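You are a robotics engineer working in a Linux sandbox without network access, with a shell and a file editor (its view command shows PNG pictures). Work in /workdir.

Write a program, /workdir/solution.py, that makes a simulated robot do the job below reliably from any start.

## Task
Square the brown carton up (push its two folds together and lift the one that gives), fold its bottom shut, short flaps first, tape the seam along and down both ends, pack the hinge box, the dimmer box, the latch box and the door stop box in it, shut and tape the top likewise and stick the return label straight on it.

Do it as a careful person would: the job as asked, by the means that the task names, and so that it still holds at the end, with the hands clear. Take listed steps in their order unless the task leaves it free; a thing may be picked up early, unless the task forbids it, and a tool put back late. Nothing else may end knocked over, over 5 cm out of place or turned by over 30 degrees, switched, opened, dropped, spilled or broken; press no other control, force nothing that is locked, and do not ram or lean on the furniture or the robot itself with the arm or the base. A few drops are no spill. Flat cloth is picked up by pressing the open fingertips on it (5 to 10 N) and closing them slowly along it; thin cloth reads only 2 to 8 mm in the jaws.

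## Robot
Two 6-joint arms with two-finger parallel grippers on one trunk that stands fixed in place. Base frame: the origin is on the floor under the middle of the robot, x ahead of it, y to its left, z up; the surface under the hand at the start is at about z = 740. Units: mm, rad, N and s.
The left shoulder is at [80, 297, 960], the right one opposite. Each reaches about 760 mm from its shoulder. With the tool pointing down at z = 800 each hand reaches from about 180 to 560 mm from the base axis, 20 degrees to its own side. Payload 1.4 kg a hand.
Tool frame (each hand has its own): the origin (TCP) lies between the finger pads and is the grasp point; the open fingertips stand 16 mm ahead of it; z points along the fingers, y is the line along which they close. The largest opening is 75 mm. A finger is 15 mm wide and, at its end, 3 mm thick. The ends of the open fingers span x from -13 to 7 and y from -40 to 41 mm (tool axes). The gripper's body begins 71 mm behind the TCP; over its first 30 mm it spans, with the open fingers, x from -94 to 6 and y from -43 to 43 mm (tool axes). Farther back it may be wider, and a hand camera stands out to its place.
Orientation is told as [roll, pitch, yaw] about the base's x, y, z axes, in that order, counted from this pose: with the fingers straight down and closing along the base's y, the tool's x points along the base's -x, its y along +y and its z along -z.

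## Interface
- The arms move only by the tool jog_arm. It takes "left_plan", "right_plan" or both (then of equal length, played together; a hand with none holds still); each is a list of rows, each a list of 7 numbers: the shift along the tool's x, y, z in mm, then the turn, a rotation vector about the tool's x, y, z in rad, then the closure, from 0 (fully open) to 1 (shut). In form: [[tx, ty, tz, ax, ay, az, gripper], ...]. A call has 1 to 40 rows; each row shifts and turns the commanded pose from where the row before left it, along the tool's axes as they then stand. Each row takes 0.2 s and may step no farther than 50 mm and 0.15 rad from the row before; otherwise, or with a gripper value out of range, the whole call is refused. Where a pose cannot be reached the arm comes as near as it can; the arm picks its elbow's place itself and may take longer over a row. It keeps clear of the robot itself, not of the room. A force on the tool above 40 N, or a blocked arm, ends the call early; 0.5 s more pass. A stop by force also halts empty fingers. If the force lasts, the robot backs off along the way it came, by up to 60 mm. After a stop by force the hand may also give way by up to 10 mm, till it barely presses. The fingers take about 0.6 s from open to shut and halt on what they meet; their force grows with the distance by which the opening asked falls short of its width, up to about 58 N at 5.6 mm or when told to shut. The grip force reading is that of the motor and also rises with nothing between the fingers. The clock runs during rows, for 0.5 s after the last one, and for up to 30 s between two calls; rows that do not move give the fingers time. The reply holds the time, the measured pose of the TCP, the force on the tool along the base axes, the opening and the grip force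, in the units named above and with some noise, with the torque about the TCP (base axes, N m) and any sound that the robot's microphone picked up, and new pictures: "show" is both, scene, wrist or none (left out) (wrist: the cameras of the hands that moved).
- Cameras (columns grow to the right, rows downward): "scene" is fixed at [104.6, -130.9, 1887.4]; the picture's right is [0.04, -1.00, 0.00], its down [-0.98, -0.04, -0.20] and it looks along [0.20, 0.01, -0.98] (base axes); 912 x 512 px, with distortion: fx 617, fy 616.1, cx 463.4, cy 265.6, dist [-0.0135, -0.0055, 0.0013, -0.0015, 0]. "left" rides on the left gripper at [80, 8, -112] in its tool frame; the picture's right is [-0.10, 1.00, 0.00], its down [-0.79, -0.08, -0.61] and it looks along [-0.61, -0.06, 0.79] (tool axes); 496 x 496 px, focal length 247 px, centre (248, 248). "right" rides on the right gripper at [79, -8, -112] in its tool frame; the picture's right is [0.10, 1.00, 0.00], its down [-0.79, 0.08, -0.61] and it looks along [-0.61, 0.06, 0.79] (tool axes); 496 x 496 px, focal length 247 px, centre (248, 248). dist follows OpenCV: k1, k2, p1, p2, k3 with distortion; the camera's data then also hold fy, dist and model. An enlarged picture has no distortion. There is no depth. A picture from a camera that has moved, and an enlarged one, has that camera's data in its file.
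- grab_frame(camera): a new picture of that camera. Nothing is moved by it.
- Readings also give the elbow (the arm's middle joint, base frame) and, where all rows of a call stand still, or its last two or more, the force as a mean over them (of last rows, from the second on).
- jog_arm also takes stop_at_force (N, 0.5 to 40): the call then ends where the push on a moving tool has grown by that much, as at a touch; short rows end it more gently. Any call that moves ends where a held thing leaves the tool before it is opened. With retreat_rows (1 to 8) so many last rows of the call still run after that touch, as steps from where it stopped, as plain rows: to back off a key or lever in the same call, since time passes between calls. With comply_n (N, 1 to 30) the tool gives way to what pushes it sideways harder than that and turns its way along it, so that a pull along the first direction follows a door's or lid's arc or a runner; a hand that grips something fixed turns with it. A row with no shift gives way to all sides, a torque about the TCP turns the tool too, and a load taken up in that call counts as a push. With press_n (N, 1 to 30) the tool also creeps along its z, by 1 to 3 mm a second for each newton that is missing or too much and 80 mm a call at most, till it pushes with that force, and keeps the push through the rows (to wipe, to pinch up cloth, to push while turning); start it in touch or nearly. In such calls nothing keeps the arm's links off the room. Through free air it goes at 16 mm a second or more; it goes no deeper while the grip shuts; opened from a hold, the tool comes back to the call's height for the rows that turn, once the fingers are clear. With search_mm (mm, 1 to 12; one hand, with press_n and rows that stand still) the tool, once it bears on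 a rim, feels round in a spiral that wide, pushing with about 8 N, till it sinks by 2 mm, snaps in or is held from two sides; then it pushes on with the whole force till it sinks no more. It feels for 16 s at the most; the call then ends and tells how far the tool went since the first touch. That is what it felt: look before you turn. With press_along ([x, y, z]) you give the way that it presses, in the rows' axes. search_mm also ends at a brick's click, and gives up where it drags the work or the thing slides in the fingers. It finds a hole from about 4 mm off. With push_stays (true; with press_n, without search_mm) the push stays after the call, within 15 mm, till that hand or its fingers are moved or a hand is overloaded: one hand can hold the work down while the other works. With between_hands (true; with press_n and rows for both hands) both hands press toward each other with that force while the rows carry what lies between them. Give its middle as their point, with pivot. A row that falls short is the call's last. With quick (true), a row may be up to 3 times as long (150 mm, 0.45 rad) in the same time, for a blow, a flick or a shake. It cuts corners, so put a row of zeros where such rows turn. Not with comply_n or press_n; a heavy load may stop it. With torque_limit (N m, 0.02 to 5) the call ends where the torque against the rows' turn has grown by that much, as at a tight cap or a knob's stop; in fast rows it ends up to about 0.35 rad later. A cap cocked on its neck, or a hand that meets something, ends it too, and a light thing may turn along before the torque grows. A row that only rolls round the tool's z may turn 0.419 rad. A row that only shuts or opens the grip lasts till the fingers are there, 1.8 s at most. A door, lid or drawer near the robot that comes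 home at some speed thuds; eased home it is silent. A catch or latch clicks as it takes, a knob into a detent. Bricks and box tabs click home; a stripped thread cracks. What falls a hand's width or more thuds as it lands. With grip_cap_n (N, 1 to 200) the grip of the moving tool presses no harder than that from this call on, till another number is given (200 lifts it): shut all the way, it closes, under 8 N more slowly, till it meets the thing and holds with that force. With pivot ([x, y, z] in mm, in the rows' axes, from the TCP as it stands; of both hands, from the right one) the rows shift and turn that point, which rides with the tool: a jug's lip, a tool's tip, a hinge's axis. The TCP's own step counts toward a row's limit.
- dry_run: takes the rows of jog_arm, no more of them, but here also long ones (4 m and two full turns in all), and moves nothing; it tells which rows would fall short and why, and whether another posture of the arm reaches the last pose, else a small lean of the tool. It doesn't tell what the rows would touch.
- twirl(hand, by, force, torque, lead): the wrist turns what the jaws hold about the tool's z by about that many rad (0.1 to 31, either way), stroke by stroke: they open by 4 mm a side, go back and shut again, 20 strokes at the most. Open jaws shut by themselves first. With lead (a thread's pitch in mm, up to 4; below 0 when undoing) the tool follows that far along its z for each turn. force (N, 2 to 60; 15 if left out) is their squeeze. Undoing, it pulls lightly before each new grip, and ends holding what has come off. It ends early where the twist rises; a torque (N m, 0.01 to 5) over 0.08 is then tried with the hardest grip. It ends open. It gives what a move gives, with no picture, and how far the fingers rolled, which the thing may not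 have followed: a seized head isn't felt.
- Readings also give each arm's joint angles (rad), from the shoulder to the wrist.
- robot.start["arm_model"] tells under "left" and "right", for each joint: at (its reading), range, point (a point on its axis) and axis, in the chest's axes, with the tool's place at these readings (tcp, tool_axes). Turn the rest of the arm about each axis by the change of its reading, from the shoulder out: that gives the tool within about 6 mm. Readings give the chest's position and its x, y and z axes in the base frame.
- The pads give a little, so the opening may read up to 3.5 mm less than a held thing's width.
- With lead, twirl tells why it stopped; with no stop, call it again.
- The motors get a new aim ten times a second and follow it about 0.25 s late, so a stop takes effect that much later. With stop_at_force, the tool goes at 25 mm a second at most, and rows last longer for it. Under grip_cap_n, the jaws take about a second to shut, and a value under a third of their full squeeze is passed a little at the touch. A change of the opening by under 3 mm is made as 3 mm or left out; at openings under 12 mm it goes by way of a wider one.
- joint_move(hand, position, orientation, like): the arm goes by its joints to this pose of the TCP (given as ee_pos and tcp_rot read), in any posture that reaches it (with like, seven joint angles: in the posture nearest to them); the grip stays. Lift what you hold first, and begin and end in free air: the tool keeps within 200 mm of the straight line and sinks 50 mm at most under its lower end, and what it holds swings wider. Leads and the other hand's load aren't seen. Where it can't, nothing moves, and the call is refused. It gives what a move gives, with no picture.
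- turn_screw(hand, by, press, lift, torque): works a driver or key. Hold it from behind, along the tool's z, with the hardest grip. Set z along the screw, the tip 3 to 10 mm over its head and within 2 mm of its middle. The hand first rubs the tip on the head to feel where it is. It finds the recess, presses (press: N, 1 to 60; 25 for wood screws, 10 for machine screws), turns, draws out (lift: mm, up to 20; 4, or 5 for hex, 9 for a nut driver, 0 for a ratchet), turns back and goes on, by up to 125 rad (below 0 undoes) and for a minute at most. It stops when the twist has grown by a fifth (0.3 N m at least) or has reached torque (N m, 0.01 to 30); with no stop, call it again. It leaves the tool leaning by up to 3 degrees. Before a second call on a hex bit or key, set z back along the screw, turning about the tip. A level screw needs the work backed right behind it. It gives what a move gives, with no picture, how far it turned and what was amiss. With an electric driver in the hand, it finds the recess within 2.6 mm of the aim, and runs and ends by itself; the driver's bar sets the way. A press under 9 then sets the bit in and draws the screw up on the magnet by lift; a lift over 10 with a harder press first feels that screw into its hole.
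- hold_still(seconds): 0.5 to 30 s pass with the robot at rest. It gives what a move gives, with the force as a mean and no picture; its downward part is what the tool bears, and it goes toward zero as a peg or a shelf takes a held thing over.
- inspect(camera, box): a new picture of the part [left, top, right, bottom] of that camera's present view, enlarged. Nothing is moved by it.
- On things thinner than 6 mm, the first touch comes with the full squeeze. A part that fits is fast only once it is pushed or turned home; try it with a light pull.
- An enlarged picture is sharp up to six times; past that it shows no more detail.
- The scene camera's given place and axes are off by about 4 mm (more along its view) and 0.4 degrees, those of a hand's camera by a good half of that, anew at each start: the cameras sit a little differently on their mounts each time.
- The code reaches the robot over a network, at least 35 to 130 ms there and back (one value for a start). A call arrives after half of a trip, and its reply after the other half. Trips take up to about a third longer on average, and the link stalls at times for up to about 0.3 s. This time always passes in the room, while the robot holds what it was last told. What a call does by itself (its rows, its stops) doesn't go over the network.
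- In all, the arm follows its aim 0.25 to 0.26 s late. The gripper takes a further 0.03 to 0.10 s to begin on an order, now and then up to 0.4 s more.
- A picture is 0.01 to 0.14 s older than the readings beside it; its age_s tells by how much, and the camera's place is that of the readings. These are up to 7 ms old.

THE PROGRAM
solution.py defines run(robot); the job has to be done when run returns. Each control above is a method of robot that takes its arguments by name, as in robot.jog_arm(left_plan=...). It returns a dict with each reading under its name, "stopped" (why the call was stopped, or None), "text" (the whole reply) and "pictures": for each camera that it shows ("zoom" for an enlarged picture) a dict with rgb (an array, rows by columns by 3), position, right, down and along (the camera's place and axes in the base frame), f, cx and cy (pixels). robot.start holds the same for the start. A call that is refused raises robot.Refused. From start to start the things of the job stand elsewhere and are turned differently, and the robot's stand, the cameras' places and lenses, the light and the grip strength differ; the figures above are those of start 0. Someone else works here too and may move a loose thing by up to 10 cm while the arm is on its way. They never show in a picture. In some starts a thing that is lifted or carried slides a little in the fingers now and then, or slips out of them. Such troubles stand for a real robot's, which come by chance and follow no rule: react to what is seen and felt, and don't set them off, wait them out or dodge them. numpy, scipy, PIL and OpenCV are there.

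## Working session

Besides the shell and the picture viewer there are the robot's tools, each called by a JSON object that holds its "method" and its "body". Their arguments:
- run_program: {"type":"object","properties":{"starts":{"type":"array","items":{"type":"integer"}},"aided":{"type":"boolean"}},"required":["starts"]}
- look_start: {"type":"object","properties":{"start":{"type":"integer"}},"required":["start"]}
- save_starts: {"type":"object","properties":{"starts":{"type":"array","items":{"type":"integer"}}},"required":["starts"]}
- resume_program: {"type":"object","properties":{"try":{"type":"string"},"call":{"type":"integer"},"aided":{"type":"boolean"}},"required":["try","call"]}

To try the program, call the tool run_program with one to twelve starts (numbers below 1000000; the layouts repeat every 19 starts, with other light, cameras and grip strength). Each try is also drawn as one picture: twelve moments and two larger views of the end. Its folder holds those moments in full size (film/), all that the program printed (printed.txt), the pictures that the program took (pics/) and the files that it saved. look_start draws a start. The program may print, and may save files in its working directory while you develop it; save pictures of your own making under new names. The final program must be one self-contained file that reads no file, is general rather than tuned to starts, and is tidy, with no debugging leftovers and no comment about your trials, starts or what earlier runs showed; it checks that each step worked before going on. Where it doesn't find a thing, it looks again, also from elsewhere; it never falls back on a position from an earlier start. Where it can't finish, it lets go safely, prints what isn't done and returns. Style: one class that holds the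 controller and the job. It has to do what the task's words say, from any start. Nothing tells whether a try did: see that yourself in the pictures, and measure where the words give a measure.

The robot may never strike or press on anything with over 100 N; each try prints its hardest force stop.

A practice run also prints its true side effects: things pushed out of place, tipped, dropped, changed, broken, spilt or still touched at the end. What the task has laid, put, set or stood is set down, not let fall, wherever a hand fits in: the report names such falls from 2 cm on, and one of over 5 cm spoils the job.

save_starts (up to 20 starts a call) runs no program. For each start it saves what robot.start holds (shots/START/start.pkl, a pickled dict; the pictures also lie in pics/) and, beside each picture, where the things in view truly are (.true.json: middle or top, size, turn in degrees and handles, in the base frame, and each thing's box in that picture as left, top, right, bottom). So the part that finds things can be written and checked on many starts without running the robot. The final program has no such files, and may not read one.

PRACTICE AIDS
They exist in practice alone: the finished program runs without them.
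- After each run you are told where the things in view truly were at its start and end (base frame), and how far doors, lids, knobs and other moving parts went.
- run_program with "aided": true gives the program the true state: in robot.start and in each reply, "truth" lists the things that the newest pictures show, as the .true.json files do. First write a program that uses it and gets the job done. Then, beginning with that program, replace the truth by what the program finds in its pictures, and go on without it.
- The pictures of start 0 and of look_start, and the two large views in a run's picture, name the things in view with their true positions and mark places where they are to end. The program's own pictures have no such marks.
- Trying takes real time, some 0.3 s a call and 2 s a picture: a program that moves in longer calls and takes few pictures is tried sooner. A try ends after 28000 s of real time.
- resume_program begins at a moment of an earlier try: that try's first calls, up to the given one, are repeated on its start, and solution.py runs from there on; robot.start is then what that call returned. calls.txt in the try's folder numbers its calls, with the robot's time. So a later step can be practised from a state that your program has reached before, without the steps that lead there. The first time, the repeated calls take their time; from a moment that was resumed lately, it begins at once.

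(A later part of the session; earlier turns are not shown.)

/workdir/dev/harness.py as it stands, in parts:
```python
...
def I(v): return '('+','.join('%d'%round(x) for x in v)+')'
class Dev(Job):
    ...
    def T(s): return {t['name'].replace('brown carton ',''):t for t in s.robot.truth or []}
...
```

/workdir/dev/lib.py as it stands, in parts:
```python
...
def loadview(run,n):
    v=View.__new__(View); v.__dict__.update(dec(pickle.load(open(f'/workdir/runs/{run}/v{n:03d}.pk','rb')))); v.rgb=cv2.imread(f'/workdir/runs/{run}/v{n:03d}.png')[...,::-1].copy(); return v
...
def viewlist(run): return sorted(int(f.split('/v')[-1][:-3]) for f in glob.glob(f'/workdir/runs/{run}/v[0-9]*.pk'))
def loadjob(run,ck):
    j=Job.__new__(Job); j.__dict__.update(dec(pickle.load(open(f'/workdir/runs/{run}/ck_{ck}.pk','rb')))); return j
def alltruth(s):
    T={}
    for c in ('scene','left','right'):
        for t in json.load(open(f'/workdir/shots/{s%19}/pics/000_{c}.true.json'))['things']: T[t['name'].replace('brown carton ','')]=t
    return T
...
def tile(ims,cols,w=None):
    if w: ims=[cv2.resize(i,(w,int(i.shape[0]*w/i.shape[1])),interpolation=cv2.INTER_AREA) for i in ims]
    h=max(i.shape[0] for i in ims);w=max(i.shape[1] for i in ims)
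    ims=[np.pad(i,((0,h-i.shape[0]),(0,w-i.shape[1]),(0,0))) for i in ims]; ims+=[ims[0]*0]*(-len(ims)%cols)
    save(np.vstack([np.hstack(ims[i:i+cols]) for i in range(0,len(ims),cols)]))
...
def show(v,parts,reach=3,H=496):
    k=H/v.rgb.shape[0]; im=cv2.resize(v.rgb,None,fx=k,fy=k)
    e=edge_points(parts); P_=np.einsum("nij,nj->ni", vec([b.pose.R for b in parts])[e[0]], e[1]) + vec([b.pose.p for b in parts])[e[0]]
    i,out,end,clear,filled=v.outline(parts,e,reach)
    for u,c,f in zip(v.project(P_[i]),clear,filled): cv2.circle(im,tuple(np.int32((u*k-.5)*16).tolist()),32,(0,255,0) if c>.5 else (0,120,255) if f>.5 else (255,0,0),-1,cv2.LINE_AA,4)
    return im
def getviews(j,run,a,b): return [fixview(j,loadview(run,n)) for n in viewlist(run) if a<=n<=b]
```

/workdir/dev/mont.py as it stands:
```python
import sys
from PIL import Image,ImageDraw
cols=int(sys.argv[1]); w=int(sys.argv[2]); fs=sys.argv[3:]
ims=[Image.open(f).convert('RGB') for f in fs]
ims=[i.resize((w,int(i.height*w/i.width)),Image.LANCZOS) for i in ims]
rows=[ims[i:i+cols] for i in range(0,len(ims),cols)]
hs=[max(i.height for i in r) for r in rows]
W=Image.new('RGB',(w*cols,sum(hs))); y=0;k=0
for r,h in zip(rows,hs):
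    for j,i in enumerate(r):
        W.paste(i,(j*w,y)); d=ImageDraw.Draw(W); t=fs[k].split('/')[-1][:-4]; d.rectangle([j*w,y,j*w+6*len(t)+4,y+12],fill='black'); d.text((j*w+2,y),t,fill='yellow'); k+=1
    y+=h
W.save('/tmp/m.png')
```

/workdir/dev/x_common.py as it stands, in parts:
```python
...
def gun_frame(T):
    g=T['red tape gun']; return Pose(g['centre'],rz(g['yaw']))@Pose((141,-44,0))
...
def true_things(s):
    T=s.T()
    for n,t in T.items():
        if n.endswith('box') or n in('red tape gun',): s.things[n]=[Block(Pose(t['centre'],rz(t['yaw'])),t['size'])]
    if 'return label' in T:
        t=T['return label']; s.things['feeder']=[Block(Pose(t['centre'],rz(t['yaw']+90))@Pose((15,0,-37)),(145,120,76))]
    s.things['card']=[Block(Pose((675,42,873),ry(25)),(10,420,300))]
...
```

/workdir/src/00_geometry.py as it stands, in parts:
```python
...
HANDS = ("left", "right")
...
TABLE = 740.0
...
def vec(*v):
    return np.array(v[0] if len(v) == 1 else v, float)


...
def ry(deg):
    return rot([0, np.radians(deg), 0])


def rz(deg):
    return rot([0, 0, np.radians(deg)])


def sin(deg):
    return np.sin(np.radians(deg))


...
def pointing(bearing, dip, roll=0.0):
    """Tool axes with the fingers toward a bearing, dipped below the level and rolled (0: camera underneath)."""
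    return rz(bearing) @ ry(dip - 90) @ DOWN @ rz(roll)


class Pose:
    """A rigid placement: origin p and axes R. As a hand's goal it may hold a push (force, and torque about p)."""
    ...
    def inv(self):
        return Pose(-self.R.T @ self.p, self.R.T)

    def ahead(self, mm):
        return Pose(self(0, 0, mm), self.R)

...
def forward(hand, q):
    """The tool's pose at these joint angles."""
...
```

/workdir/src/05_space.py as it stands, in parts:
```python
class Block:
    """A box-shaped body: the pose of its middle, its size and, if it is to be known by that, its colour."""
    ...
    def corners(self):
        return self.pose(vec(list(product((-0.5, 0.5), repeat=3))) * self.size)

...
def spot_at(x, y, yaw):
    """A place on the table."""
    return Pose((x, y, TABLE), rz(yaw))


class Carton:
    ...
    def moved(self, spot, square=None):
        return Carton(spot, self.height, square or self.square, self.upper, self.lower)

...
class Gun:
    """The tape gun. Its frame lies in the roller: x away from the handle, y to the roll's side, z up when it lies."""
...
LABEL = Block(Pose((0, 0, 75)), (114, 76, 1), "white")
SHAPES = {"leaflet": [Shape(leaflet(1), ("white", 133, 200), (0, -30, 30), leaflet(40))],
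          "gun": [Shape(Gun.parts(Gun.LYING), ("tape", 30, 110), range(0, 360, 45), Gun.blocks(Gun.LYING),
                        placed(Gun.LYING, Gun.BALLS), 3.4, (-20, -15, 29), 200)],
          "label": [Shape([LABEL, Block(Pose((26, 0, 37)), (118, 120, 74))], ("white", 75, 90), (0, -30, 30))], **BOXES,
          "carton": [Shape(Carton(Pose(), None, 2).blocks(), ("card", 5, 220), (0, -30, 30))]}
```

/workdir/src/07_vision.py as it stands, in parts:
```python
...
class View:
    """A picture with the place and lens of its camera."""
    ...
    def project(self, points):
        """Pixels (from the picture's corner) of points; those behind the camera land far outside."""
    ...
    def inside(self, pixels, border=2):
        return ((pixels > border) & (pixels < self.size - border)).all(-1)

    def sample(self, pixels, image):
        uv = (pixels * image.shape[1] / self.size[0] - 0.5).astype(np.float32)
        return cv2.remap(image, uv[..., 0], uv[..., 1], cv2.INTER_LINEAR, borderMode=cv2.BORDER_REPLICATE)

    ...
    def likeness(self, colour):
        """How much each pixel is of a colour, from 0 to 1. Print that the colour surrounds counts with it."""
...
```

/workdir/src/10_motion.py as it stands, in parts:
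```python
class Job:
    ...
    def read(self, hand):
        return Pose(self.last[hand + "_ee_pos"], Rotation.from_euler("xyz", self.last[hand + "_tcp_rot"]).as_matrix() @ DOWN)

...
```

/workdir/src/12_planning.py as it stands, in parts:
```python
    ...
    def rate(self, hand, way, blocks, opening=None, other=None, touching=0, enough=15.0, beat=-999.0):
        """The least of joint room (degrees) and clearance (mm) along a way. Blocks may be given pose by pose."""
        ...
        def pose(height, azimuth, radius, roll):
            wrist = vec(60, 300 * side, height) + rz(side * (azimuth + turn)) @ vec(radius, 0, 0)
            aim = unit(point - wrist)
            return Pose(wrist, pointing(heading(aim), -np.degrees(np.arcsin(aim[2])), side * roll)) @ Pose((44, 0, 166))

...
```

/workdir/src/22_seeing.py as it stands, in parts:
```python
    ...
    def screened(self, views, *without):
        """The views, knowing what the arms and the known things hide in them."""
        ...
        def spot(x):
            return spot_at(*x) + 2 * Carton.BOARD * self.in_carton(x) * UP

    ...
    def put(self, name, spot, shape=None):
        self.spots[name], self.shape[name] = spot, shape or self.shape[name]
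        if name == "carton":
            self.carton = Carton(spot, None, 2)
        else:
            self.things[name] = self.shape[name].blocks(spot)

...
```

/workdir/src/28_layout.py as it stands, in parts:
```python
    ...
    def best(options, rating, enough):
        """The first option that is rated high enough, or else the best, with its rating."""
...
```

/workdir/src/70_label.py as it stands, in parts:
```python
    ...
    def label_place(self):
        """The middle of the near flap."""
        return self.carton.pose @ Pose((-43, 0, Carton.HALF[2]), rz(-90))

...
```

```bash
cd /workdir && awk '{n=substr($1,2)+0} n>=476&&n<=572' runs/071_start8/notes.txt | grep -vE "push (5|12|20|30|42|55|70) " | cut -c1-170; python3 dev/mont.py 3 420 $(ls runs/071_start8/n5[45]*.png | tail -6)
```

```text
#476 carton 0 [389.7  81.7  12.5  90.2] 60.5 |l e(-3,2,-1) P(0,0,0) w75 |r e(0,3,-2) P(0,0,0) w74
#476 carton #476 (390,82,13) sq90 sc60 err(1,5,0,-2) (0,1,-4,0) (90,90,90,90)
#481 carton 0 [386.3  79.4  14.2  90.2] 64.3 |l e(-2,2,4) P(0,0,0) w55 |r e(2,1,2) P(0,0,0) w54
#481 carton #481 (386,79,14) sq90 sc64 err(-3,3,2,-2) (0,1,-4,0) (90,90,90,90)
#499 push 85 |l e(-1,1,1) P(2,-1,-5) w34 |r e(0,2,-1) P(1,-4,-5) w3    Bbf=90 ftf=-3 lbf=89 ltf=83 lw=87 (502,42,792) -69.0
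#501 push 100 |l e(0,1,0) P(2,0,-5) w34 |r e(0,1,-1) P(2,-5,-5) w3    Bbf=90 ftf=-3 lbf=89 ltf=99 lw=87 (502,42,792) -69.0
#503 push 112 |l e(3,-6,-4) P(1,0,-6) w37 |r e(0,1,-1) P(2,-6,-5) w3    Bbf=90 fbf=90 lbf=89 ltf=113 lw=87 (502,42,792) -69.0
#505 push 122 |l e(5,-6,-3) P(0,2,-5) w37 |r e(1,0,-1) P(2,-7,-5) w3    Bbf=90 fbf=90 lbf=89 ltf=121 lw=87 (502,42,792) -69.0
#507 push 127 |l e(3,-2,-3) P(0,3,-4) w37 |r e(1,0,-1) P(2,-8,-5) w3    Bbf=90 fbf=90 lbf=89 ltf=126 lw=87 (502,42,792) -69.0
#509 push 128 |l e(3,-2,-2) P(-1,4,-3) w37 |r e(1,0,-1) P(2,-8,-5) w3    Bbf=90 fbf=90 lbf=89 ltf=126 lw=87 (502,42,792) -69.0
#531 push 85 |l e(-2,1,3) P(2,-1,-5) w2 |r e(-2,3,-3) P(-1,0,-5) w37    Bbf=90 fbf=90 ltf=71 rbf=89 rtf=86 rw=87 (501,42,792) -68.0
#533 push 100 |l e(-1,2,3) P(2,0,-5) w2 |r e(-1,1,-1) P(-1,-2,-5) w37    Bbf=90 fbf=90 ltf=71 rbf=89 rtf=101 rw=87 (501,42,792) -68.0
#535 push 112 |l e(-1,3,3) P(2,0,-5) w2 |r e(-5,4,-5) P(0,-3,-5) w37    Bbf=90 fbf=90 ltf=71 rbf=89 rtf=116 rw=87 (501,42,792) -68.0
#537 push 122 |l e(-1,3,2) P(2,1,-5) w2 |r e(-5,2,-5) P(0,-4,-4) w37    Bbf=90 fbf=90 ltf=71 rbf=89 rtf=128 rw=87 (501,42,792) -68.0
#539 push 127 |l e(-1,3,2) P(2,1,-5) w2 |r e(-5,1,-4) P(1,-5,-3) w37    Bbf=90 fbf=90 ltf=71 rbf=89 rtf=133 rw=87 (501,42,792) -68.0
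#541 push 128 |l e(-1,2,2) P(2,1,-5) w2 |r e(-4,0,-4) P(1,-6,-3) w37    Bbf=90 fbf=90 ltf=71 rbf=89 rtf=133 rw=87 (501,41,792) -68.0
#548 far |l e(11,8,19) P(-1,0,-6) w10 |r e(3,5,14) P(0,0,0) w0    Bbf=90 fbf=90 ftf=11 lbf=89 ltf=76 lw=90 rtf=78 (494,44,792) -63.0
#554 turned |l e(5,-1,20) P(0,-1,-6) w10 |r e(-9,-10,-1) P(0,0,0) w3    Bbf=90 Btf=-7 ftf=14 lbf=89 ltf=78 lw=90 rtf=80 (490,33,792) -33.0
#556 far 42 |l e(4,-3,19) P(-3,-4,-6) w9 |r e(-9,-8,-1) P(2,3,-4) w3    Bbf=90 Btf=-6 ftf=14 lbf=89 ltf=79 lw=90 rtf=80 (490,33,792) -33.0
#557 TROUBLE the left hand was held back |l e(4,-3,19) P(-3,-4,-6) w9 |r e(-9,-8,-1) P(2,3,-4) w3    Bbf=90 Btf=-6 ftf=14 lbf=89 ltf=79 lw=90 rtf=80 (490,33,792) -33.0
#566 carton 0 [441.2 -40.3  58.4  90. ] 65.2 |l e(-3,1,2) P(0,0,0) w74 |r e(2,3,-1) P(0,0,0) w75
#566 carton 0 [441.  -40.4  58.4  90. ] 68.3 |l e(-3,1,2) P(0,0,0) w74 |r e(2,3,-1) P(0,0,0) w75
#566 carton 0 [440.8 -40.6  58.7  90. ] 57.8 |l e(-3,1,2) P(0,0,0) w74 |r e(2,3,-1) P(0,0,0) w75
#566 carton #566 (441,-40,58) sq90 sc57 err(3,1,-1,0) (71,75,4,-1) (90,90,90,90)
#569 far 52 |l e(-24,0,-28) P(-1,-2,-8) w27 |r e(1,2,0) P(0,0,0) w36    Bbf=90 fbf=90 ftf=3 lbf=89 ltf=71 lw=90 rtf=74 (485,31,792) -31.0
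#570 TROUBLE the left hand was held back |l e(-24,0,-28) P(-1,-2,-8) w27 |r e(1,2,0) P(0,0,0) w36    Bbf=90 fbf=90 ftf=3 lbf=89 ltf=71 lw=90 rtf=74 (485,31,792) -31.0
```

View /tmp/m.png

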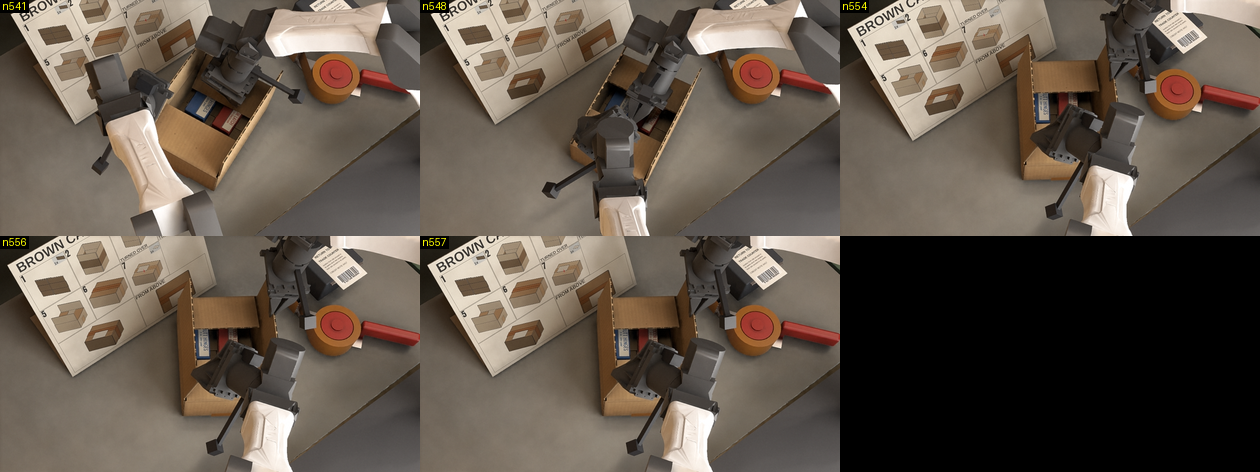

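```bash
cd /workdir && grep -E "^#[0-9]+ (far|turned) \|" runs/071*/notes.txt runs/06[2-9]*/notes.txt| cut -c1-160; cat > dev/ke.py <<'E'
exec(open('/workdir/dev/lib.py').read())
run,a,b=sys.argv[1],int(sys.argv[2]),int(sys.argv[3])
for l in open(f'/workdir/runs/{run}/k.txt'):
    n,h,s,r,f,t=json.loads(l)
    if a<=n<=b: S,R=forward(h,vec(s)),forward(h,vec(r)); print(n,h[0],I(R(0,0,16)),'e',I(R(0,0,16)-S(0,0,16)),'dq',np.degrees(vec(r)-s),'F',I(f))
E
python3 dev/ke.py 071_start8 545 550
```

```text
runs/071_start1/notes.txt:#154 far |l e(-1,0,-1) P(-1,0,-6) w3 |r e(1,1,9) P(0,0,0) w0
runs/071_start1/notes.txt:#159 turned |l e(-1,-2,-1) P(0,-1,-6) w3 |r e(-3,-3,-1) P(0,0,0) w3
runs/071_start1/notes.txt:#796 far |l e(11,6,17) P(-1,0,-6) w9 |r e(2,1,11) P(0,0,0) w0    Bbf=90 fbf=90 ftf=20 lbf=89 ltf=82 lw=89 rtf=82 (490,63,792) -62.0
runs/071_start1/notes.txt:#802 turned |l e(0,-7,5) P(0,-1,-6) w2 |r e(-3,-3,2) P(0,0,0) w3    Btf=-9 fbf=90 ftf=40 lbf=89 ltf=86 lw=89 rtf=86 (489,67,792) -32.0
runs/071_start3/notes.txt:#153 far |l e(-2,0,-4) P(-1,0,-6) w3 |r e(0,2,8) P(0,0,0) w0
runs/071_start3/notes.txt:#158 turned |l e(-3,-2,-4) P(0,-1,-6) w3 |r e(-2,-1,-2) P(0,0,0) w3
runs/071_start3/notes.txt:#851 far |l e(-1,-3,-1) P(-1,0,-6) w2 |r e(2,2,8) P(0,0,0) w0    Bbf=90 fbf=90 ftf=41 lbf=89 ltf=86 lw=89 rtf=86 (517,39,792) -67.0
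runs/071_start3/notes.txt:#857 turned |l e(-2,-8,0) P(0,-1,-6) w3 |r e(-4,-1,-1) P(0,0,0) w3    Btf=-10 fbf=90 ftf=41 lbf=89 ltf=86 lw=89 rtf=86 (508,44,792) -3
runs/071_start8/notes.txt:#154 far |l e(-1,-3,10) P(-1,0,-6) w8 |r e(0,3,9) P(0,0,0) w0
runs/071_start8/notes.txt:#159 turned |l e(-1,-5,-1) P(0,-1,-6) w3 |r e(-4,1,-1) P(0,0,0) w3
runs/071_start8/notes.txt:#548 far |l e(11,8,19) P(-1,0,-6) w10 |r e(3,5,14) P(0,0,0) w0    Bbf=90 fbf=90 ftf=11 lbf=89 ltf=76 lw=90 rtf=78 (494,44,792) -63.0
runs/071_start8/notes.txt:#554 turned |l e(5,-1,20) P(0,-1,-6) w10 |r e(-9,-10,-1) P(0,0,0) w3    Bbf=90 Btf=-7 ftf=14 lbf=89 ltf=78 lw=90 rtf=80 (490,33,792) -
runs/062_start8/notes.txt:#135 far |l e(-2,-6,12) P(-1,0,-6) w8 |r e(-2,0,9) P(0,0,0) w0
runs/062_start8/notes.txt:#140 turned |l e(0,-9,0) P(0,-1,-6) w3 |r e(-4,-2,0) P(0,0,0) w3
runs/069_start8/notes.txt:#622 far |l e(9,5,10) P(-1,0,-6) w9 |r e(2,2,8) P(0,0,0) w0    Bbf=90 fbf=90 ftf=23 lbf=89 ltf=83 lw=89 rtf=83 (500,44,793) -65.0
runs/069_start8/notes.txt:#628 turned |l e(0,-7,-1) P(0,-1,-6) w2 |r e(-4,-2,1) P(0,0,0) w3    Btf=-10 fbf=90 ftf=41 lbf=89 ltf=86 lw=89 rtf=86 (499,46,792) -34
545 r (419,-48,949) e (1,1,0) dq [-0.   0.9 -1.5  0.8 -0.1  0.2] F (-2,-2,-1)
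546 r (377,54,939) e (1,2,-3) dq [ 0.3  0.9 -1.   0.4  0.3 -0. ] F (-4,-2,-2)
547 r (379,56,858) e (2,4,15) dq [-0.  -1.  -1.2  1.3 -1.1  0.1] F (-7,-2,4)
548 l (440,117,912) e (44,-6,64) dq [-1.4 -3.4 -1.9 -8.6  2.6 -0.1] F (5,5,11)
550 r (377,54,935) e (0,3,-1) dq [ 0.1  1.  -1.   0.5 -0.6 -0. ] F (-8,-3,-2)
```

```bash
cd /workdir && python3 dev/ke.py 071_start3 654 655;  python3 dev/ke.py 071_start3 663 664; awk '{n=substr($1,2)+0} n>=653&&n<=745' runs/071_start3/notes.txt | grep -v carton | cut -c1-100 | head -30; cat > /tmp/a.py <<'E'
exec(open('/workdir/dev/lib.py').read())
run='071_start3'; ims=[]
for k in viewlist(run):
    if k in(656,657,665,666,671,672): v=loadview(run,k); ims.append(cv2.resize(v.rgb,None,fx=420/max(v.rgb.shape),fy=420/max(v.rgb.shape)))
tile(ims,3)
E
python3 /tmp/a.py
```

```text
654 l (597,230,821) e (-4,0,-5) dq [-0.   0.2  0.6 -0.1 -0.3  0.1] F (1,0,0)
663 l (652,168,826) e (-2,1,-1) dq [-0.1 -0.8  1.9 -1.2  0.   0.4] F (-2,0,0)
#657 search door stop box 0 [567.  206.4 -15.8] -21.1 |l e(-4,0,-5) P(0,0,0) w66 |r e(1,1,-3) P(0,0,
#660 search door stop box 160 [631.9 178.1 -31.5] 49.6 |l e(-4,0,-5) P(0,0,0) w66 |r e(1,1,-3) P(0,0
#666 search door stop box 0 [633.8 177.6 -30.2] 29.8 |l e(-2,1,-1) P(0,0,0) w66 |r e(1,0,-3) P(0,0,0
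#669 search door stop box 160 [634.3 177.3 -30.1] 26.8 |l e(-2,1,-1) P(0,0,0) w66 |r e(1,0,-3) P(0,0
#678 search door stop box 760 [628.4 181.8 148.9] 46.8 |l e(-2,-1,0) P(0,0,0) w75 |r e(-2,4,0) P(0,0
#685 search door stop box 0 [634.2 180.1 150.7] 28.3 |l e(-4,0,-3) P(0,0,0) w66 |r e(-2,4,0) P(0,0,0
#688 search door stop box 160 [634.9 180.1 -29.2] 22.2 |l e(-4,0,-3) P(0,0,0) w66 |r e(-2,4,0) P(0,0
#697 search door stop box 760 [627.9 180.9 -31.2] 48.1 |l e(-1,-2,0) P(0,0,0) w75 |r e(0,-1,1) P(0,0
#704 search door stop box 0 [634.4 179.6 -30.1] 29.4 |l e(-5,-3,2) P(0,0,0) w66 |r e(0,-1,1) P(0,0,0
#707 search door stop box 160 [634.4 179.6 -29.9] 22.6 |l e(-5,-3,2) P(0,0,0) w66 |r e(0,-1,1) P(0,0
#716 search door stop box 760 [628.6 181.8 149.2] 50.0 |l e(-3,-1,-2) P(0,0,0) w75 |r e(3,1,-1) P(0,
#723 search door stop box 0 [633.8 179.8 150.5] 22.8 |l e(-5,-3,-2) P(0,0,0) w66 |r e(3,1,-1) P(0,0,
#726 search door stop box 160 [634.2 179.7 -29.7] 24.7 |l e(-5,-3,-2) P(0,0,0) w66 |r e(3,1,-1) P(0,
#735 search door stop box 760 [627.5 180.8 149. ] 45.5 |l e(-3,-2,-2) P(0,0,0) w75 |r e(1,-2,1) P(0,
#741 way door stop box [-7  8 17  6 -1] 0.7 |l e(-1,0,1) P(0,0,0) w49 |r e(1,-2,1) P(0,0,0) w75
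#745 held [ 5.3  0.1 -6.8  0.2 -1.5  0.9] 73.7 |l e(-1,-3,-1) P(0,0,0) w49 |r e(1,-2,1) P(0,0,0) w75
#745 way door stop box [-14   4  17   6  -1] 3.0 |l e(-1,-3,-1) P(0,0,0) w49 |r e(1,-2,1) P(0,0,0) w
```

View /tmp/m.png

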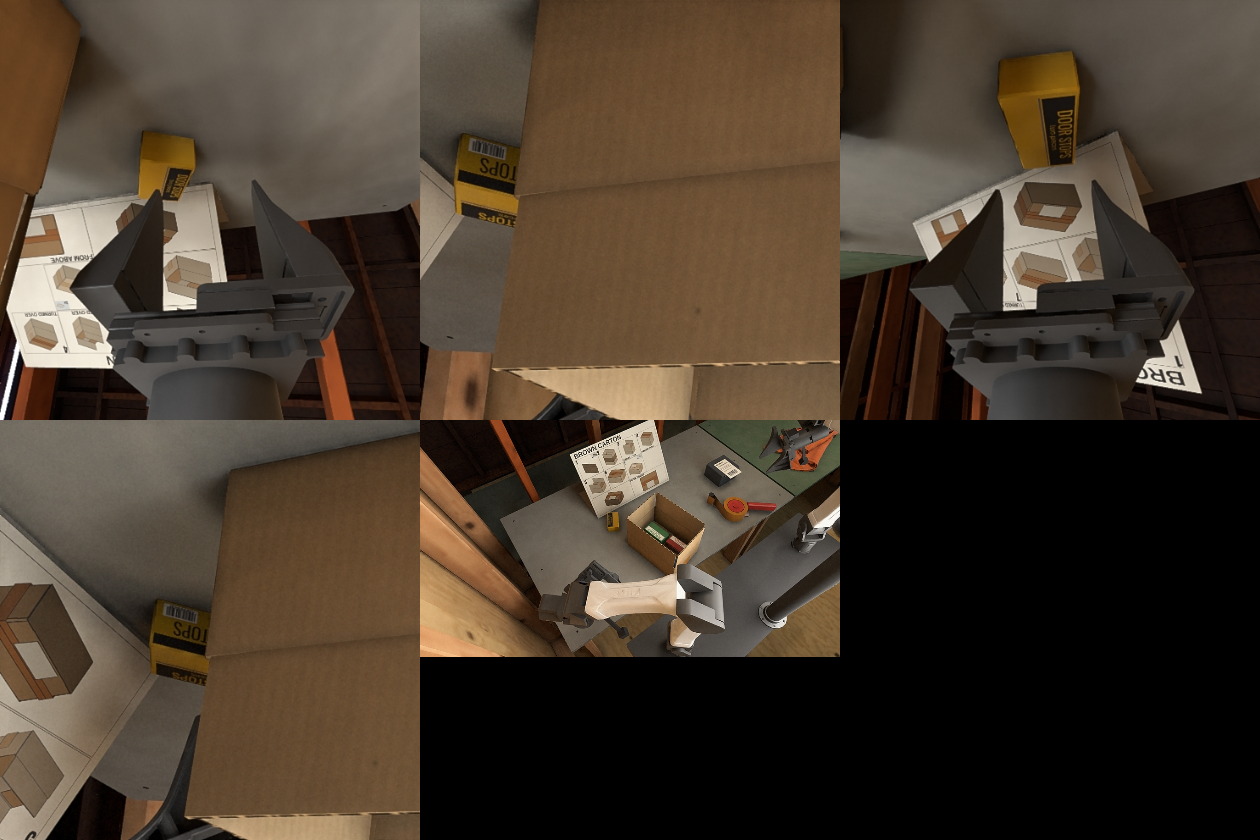

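```bash
cd /workdir && cat > /tmp/a.py <<'E'
exec(open('/workdir/dev/lib.py').read())
run='071_start3'; j=loadjob(run,'c660' if glob.glob('runs/071_start3/ck_c660.pk') else 'c658'); ims=[]
V=j.screened(getviews(j,run,664,666),'door stop box')
parts=SHAPES['door stop box'][0].parts(spot_at(633.8,177.6,-30.2))
for v in V:
    ims.append(show(v,parts,3,400)); 
    h=cv2.cvtColor(np.float32(v.rgb/v.grey),cv2.COLOR_RGB2HSV); u=v.project(parts[0].pose(vec([(-42,0,0),(-20,-12,17),(0,-25,0)]))).astype(int).clip(0,495); print(v.name,v.grey,h[u[:,1],u[:,0]]*(1,100,100))
for v in V: ims.append(cv2.resize(np.uint8(np.dstack([v.likeness('yellow')*255]*3)),ims[V.index(v)].shape[1::-1]))
tile(ims,len(V),420)
E
python3 /tmp/a.py
```

```text
scene [116. 107.  92.] [[40.4 86.8 99.1]
 [39.4 85.  87.1]
 [39.  92.1 41.4]]
left [128. 120. 108.] [[40.3 90.2 75.8]
 [39.4 86.8 84.4]
 [39.6 88.9 83.6]]
right [121. 112. 100.] [[31.3 41.4 80.2]
 [27.2 42.1 77.7]
 [29.7 44.5 70.2]]
```

View /tmp/m.png

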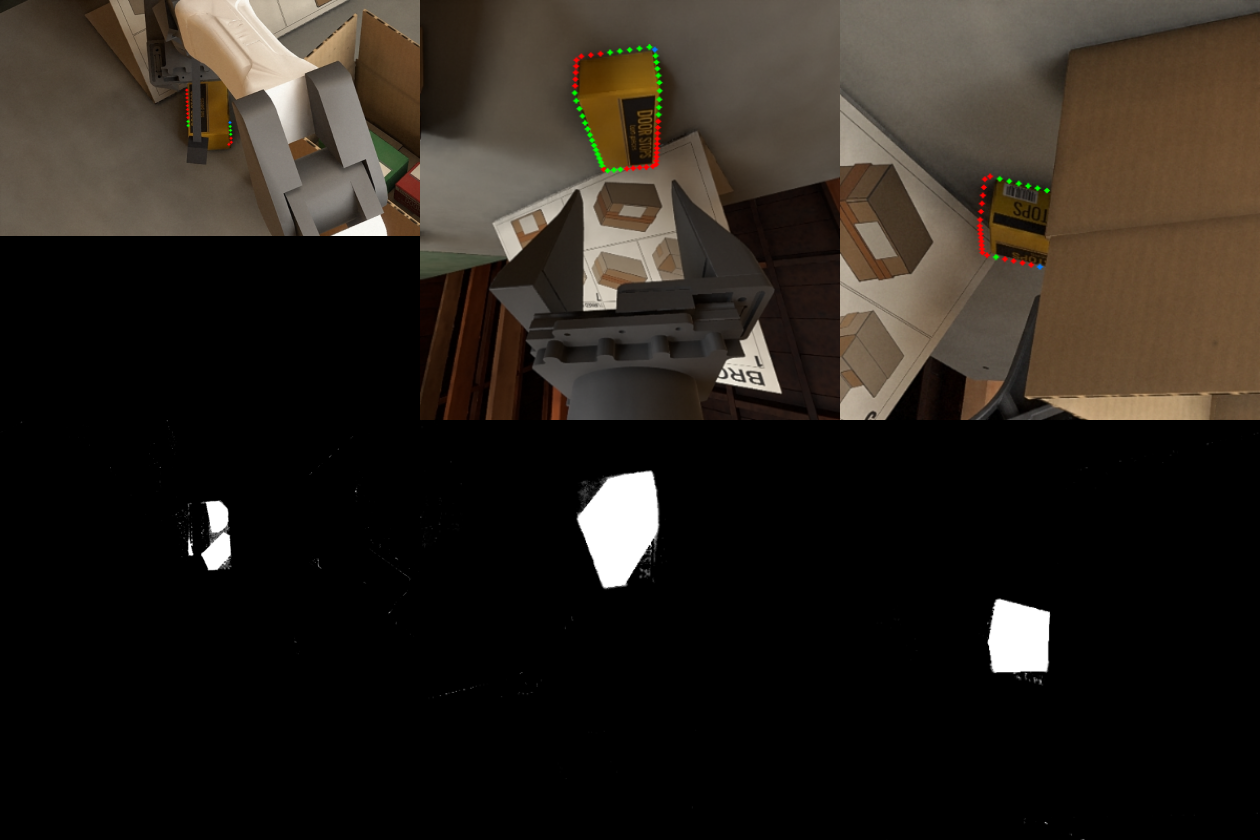

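```bash
cd /workdir && ls shots | tr '\n' ' '; cat > /tmp/a.py <<'E'
exec(open('/workdir/dev/lib.py').read())
out={n:[] for n in ('door stop box','red tape gun','brown carton')}
for d in glob.glob('shots/*/'):
    st=pickle.load(open(d+'start.pkl','rb'))
    for c in('scene','left','right'):
        v=View(c,st['pictures'][c]); T={t['name']:t for t in json.load(open(d+f'pics/000_{c}.true.json'))['things']}
        table = np.stack(np.meshgrid(np.arange(260, 620, 12), np.arange(-460, 500, 12), TABLE), -1)[:, :, 0]; u=v.project(table); f=v.sample(u,v.rgb)[v.inside(u)]; f=f[np.ptp(f, axis=1) < 0.3 * f.max(1)]
        if len(f)<50: continue
        h=cv2.cvtColor(np.float32(v.rgb/np.median(f,0)),cv2.COLOR_RGB2HSV)
        for n in out:
            if n in T:
                l,t,r,b=[int(max(0,x)) for x in T[n]['box']]; p=h[t:b,l:r].reshape(-1,3); p=p[(p[:,1]>(.25 if 'cart' in n else .5))&(p[:,0]>15)&(p[:,0]<70)]
                if len(p)>150: out[n].append(np.r_[np.percentile(p[:,0],(10,50,90)),100*np.percentile(p[:,1],(10,50,90))])
for n in out: print(n,len(out[n]),np.percentile(out[n],(0,10,50,90,100),axis=0),sep='\n')
E
python3 /tmp/a.py
```

```text
0 1 10 11 12 13 14 15 16 17 18 2 3 4 5 6 7 8 9 Traceback (most recent call last):
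  File "/tmp/a.py", line 12, in <module>
    l,t,r,b=[int(max(0,x)) for x in T[n]['box']]; p=h[t:b,l:r].reshape(-1,3); p=p[(p[:,1]>(.25 if 'cart' in n else .5))&(p[:,0]>15)&(p[:,0]<70)]
                                    ~~~~^^^^^^^
KeyError: 'box'
```

```bash
cd /workdir && python3 -c "
import json;print(json.load(open('shots/0/pics/000_scene.true.json'))['things'][0])"; sed -i "s/T\[n\]\['box'\]/[x for k,x in T[n].items() if 'box' in k or 'pix' in k][0]/" /tmp/a.py; python3 /tmp/a.py
```

```text
{'name': 'brown carton', 'centre': [248.0, 116.0, 742.0], 'size': [240.0, 101.0, 4.0], 'yaw': -84.0, 'tilt': 0, 'foot_top_z': [740.0, 743.0]}Traceback (most recent call last):
  File "/tmp/a.py", line 12, in <module>
    l,t,r,b=[int(max(0,x)) for x in [x for k,x in T[n].items() if 'box' in k or 'pix' in k][0]]; p=h[t:b,l:r].reshape(-1,3); p=p[(p[:,1]>(.25 if 'cart' in n else .5))&(p[:,0]>15)&(p[:,0]<70)]
                                    ~~~~~~~~~~~~~~~~~~~~~~~~~~~~~~~~~~~~~~~~~~~~~~~~~~~~~~~^^^
IndexError: list index out of range
```

```bash
cd /workdir && python3 - <<'E'
s=open('/tmp/a.py').read()
a=s.index("l,t,r,b="); b=s.index("; p=h[t:b")
s=s[:a]+"u=v.project(Block(Pose(T[n]['centre'],rz(T[n]['yaw'])),T[n]['size']).corners()).clip(0,999).astype(int); l,t,r,b=*u.min(0),*u.max(0)"+s[b:]
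exec(s)
E
```

```text
door stop box
44
[[ 28.2  32.7  36.2  50.1  51.5  54.6]
 [ 38.2  43.2  45.5  54.   67.7  74.9]
 [ 39.9  44.3  46.8  55.5  71.2  81.6]
 [ 42.3  45.9  48.   58.2  73.7  92.7]
 [ 44.3  47.1  49.5  60.8  78.2 100. ]]
red tape gun
28
[[ 21.3  28.1  30.5  51.9  61.1  73.5]
 [ 24.7  29.6  31.8  53.4  69.2  77. ]
 [ 26.1  31.   32.5  58.5  72.9  80. ]
 [ 28.   31.8  33.2  63.8  76.1  81.9]
 [ 29.8  32.4  45.4  66.1  76.9 100. ]]
brown carton
41
[[27.9 30.5 32.  29.8 36.3 38. ]
 [29.4 31.2 32.7 35.2 37.3 39. ]
 [30.7 32.4 34.  36.9 39.2 41.6]
 [32.2 33.5 34.9 39.2 42.8 49.4]
 [32.9 34.3 35.7 42.1 44.8 54.5]]
```

```bash
cd /workdir && cat > /tmp/a.py <<'E'
exec(open('/workdir/dev/lib.py').read())
j=loadjob('071_start1','home'); j.offset={h:np.zeros(6) for h in HANDS}; c0=j.carton
B=(-45,-30,-15,0,15,30,45,60)
for turn in (0,15,30,45):
    j.carton=c0.moved(c0.spot@Pose(R=rz(turn))); top=j.label_place(); blocks=j.blocks('label')
    def laying(hold, dip):
        return [top @ Pose((57 - np.sqrt(108 ** 2 - min(up, 60) ** 2), 0, up), ry(dip)) @ hold for up in (95, 66, 52, 38, 25, 33 * sin(dip))]
    for roll in (90,-90): print('lay',turn,roll,['%d:%d'%j.best((20,26,32,40),lambda dip,beat:j.rate('right',laying(Pose(R=pointing(b,0,roll)),dip),blocks,24,touching=45),8) for b in B])
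for L in range(18):
    T=alltruth(L); t=T['return label']; j.things={}; j.carton=c0; j.put('label',spot_at(*t['centre'][:2],t['yaw']+90))
    if 'red tape gun' in T: j.put('gun',gun_frame(T)@Gun.LYING.inv())
    blocks=j.blocks('label')+j.things['label'][1:]
    def picking(hold, dip):
        pinch = j.spots["label"] @ LABEL.pose @ Pose((-52, 0, 2), ry(dip))
        return [(pinch @ hold).ahead(-38), pinch @ hold, pinch @ hold + j.spots["label"].R @ vec(-25, 0, 75)]
    print(L,I(t['centre'][:2]),t['yaw']+90,*[' '.join('%d:%d'%j.best((20,26,32,40,48,56),lambda dip,beat:j.rate('right',picking(Pose(R=pointing(b,0,roll)),dip),blocks,24,touching=45),5) for b in B)+' |' for roll in (90,-90)])
E
python3 /tmp/a.py
```

```text
lay 0 90 ['40:-56', '32:-27', '20:-26', '40:-57', '20:-25', '26:-10', '26:-8', '40:-7']
lay 0 -90 ['40:-75', '40:-36', '40:-7', '40:12', '40:15', '40:14', '40:11', '40:7']
lay 15 90 ['32:-31', '20:-30', '40:-48', '20:-18', '26:-4', '40:-3', '40:-6', '40:-7']
lay 15 -90 ['40:-41', '32:-11', '40:7', '40:12', '40:15', '40:14', '40:11', '40:7']
lay 30 90 ['20:-31', '40:-40', '20:-8', '32:0', '40:6', '40:0', '40:-6', '40:-7']
lay 30 -90 ['32:-19', '40:-5', '40:7', '40:12', '40:15', '40:14', '40:11', '40:7']
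lay 45 90 ['40:-30', '26:-1', '40:8', '40:12', '40:7', '40:0', '40:-6', '40:-7']
lay 45 -90 ['32:-19', '40:-5', '40:7', '40:12', '40:15', '40:14', '40:11', '40:7']
0 (315,-545) 23.0 26:9 20:15 20:15 20:9 48:6 56:-12 56:-37 56:-59 | 48:-28 20:-32 26:-56 20:-26 20:-8 32:-15 48:-28 56:-53 |
1 (436,-440) 12.0 48:7 40:8 26:9 20:15 20:15 20:15 40:-1 56:-38 | 40:0 48:7 32:2 26:-8 56:-26 56:-44 20:-18 32:-21 |
2 (524,-342) 13.0 26:6 26:7 26:15 20:15 20:15 20:15 26:6 56:-28 | 26:6 26:10 26:9 26:14 20:8 20:-14 56:-36 20:-21 |
3 (547,-432) -1.0 26:6 26:15 20:6 20:15 20:15 20:15 26:6 48:-22 | 56:-18 56:-2 40:8 20:5 20:15 20:1 56:-25 20:-37 |
4 (631,-307) 5.0 56:-7 56:11 20:15 20:15 20:15 20:15 26:6 26:-6 | 48:-2 56:2 20:15 20:15 20:15 20:15 20:4 56:-28 |
5 (531,-358) -11.0 20:-5 20:12 26:15 26:15 26:15 20:15 26:6 32:-5 | 48:-4 20:7 20:15 26:15 26:14 26:15 20:13 56:-13 |
6 (459,-424) 20.0 40:7 32:11 20:11 20:15 20:15 20:11 48:-13 56:-45 | 40:0 40:4 32:0 20:-10 56:-33 20:-44 20:-14 40:-30 |
7 (494,-426) -6.0 26:13 26:7 26:10 26:15 20:15 20:15 26:6 32:-5 | 26:6 26:15 26:10 26:9 26:13 20:4 56:-22 20:-42 |
8 (464,-403) 1.0 32:7 40:9 32:7 26:10 20:15 20:15 26:6 32:-6 | 56:-18 56:-2 40:8 32:5 26:5 56:-14 56:-36 20:-20 |
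9 (523,-398) 17.0 32:13 26:11 20:13 20:15 20:15 20:15 40:-8 40:-58 | 26:4 32:13 26:12 20:7 20:-10 56:-32 20:-36 32:-32 |
10 (558,-428) -11.0 26:6 20:10 20:6 20:10 20:15 20:15 26:6 32:-5 | 48:-2 20:15 20:13 20:7 20:8 20:15 20:4 56:-28 |
11 (434,-428) -20.0 56:-10 32:6 40:6 40:7 32:9 26:13 26:6 32:-5 | 26:-2 40:9 26:9 40:8 40:6 32:5 56:-5 56:-35 |
12 (547,-427) 10.0 26:8 26:15 20:13 20:15 20:15 20:15 32:0 40:-66 | 26:6 26:12 26:15 20:13 20:1 56:-23 56:-43 26:-33 |
13 (563,-457) 4.0 26:14 20:5 20:14 20:15 20:15 20:15 26:6 40:-71 | 26:6 20:7 20:7 20:14 20:7 20:-13 56:-36 26:-32 |
14 (380,-447) 19.0 56:3 40:6 40:11 40:11 20:15 32:7 56:-7 56:-42 | 56:-5 48:-8 26:-16 56:-34 20:-48 20:-18 26:-13 40:-24 |
15 (604,-381) 0.0 26:6 20:13 20:13 20:15 20:15 20:15 26:6 26:-11 | 56:-18 56:-2 40:9 20:12 20:15 20:13 20:-5 56:-36 |
16 (325,-447) -25.0 56:-19 56:7 56:3 56:8 56:10 48:9 48:-2 32:-5 | 40:0 48:9 56:11 56:6 56:6 56:-8 56:-36 20:-17 |
17 (535,-480) 0.0 26:7 26:15 20:11 20:15 20:15 20:15 26:6 40:-52 | 40:0 26:14 26:15 20:10 20:7 20:-14 56:-36 20:-27 |
```

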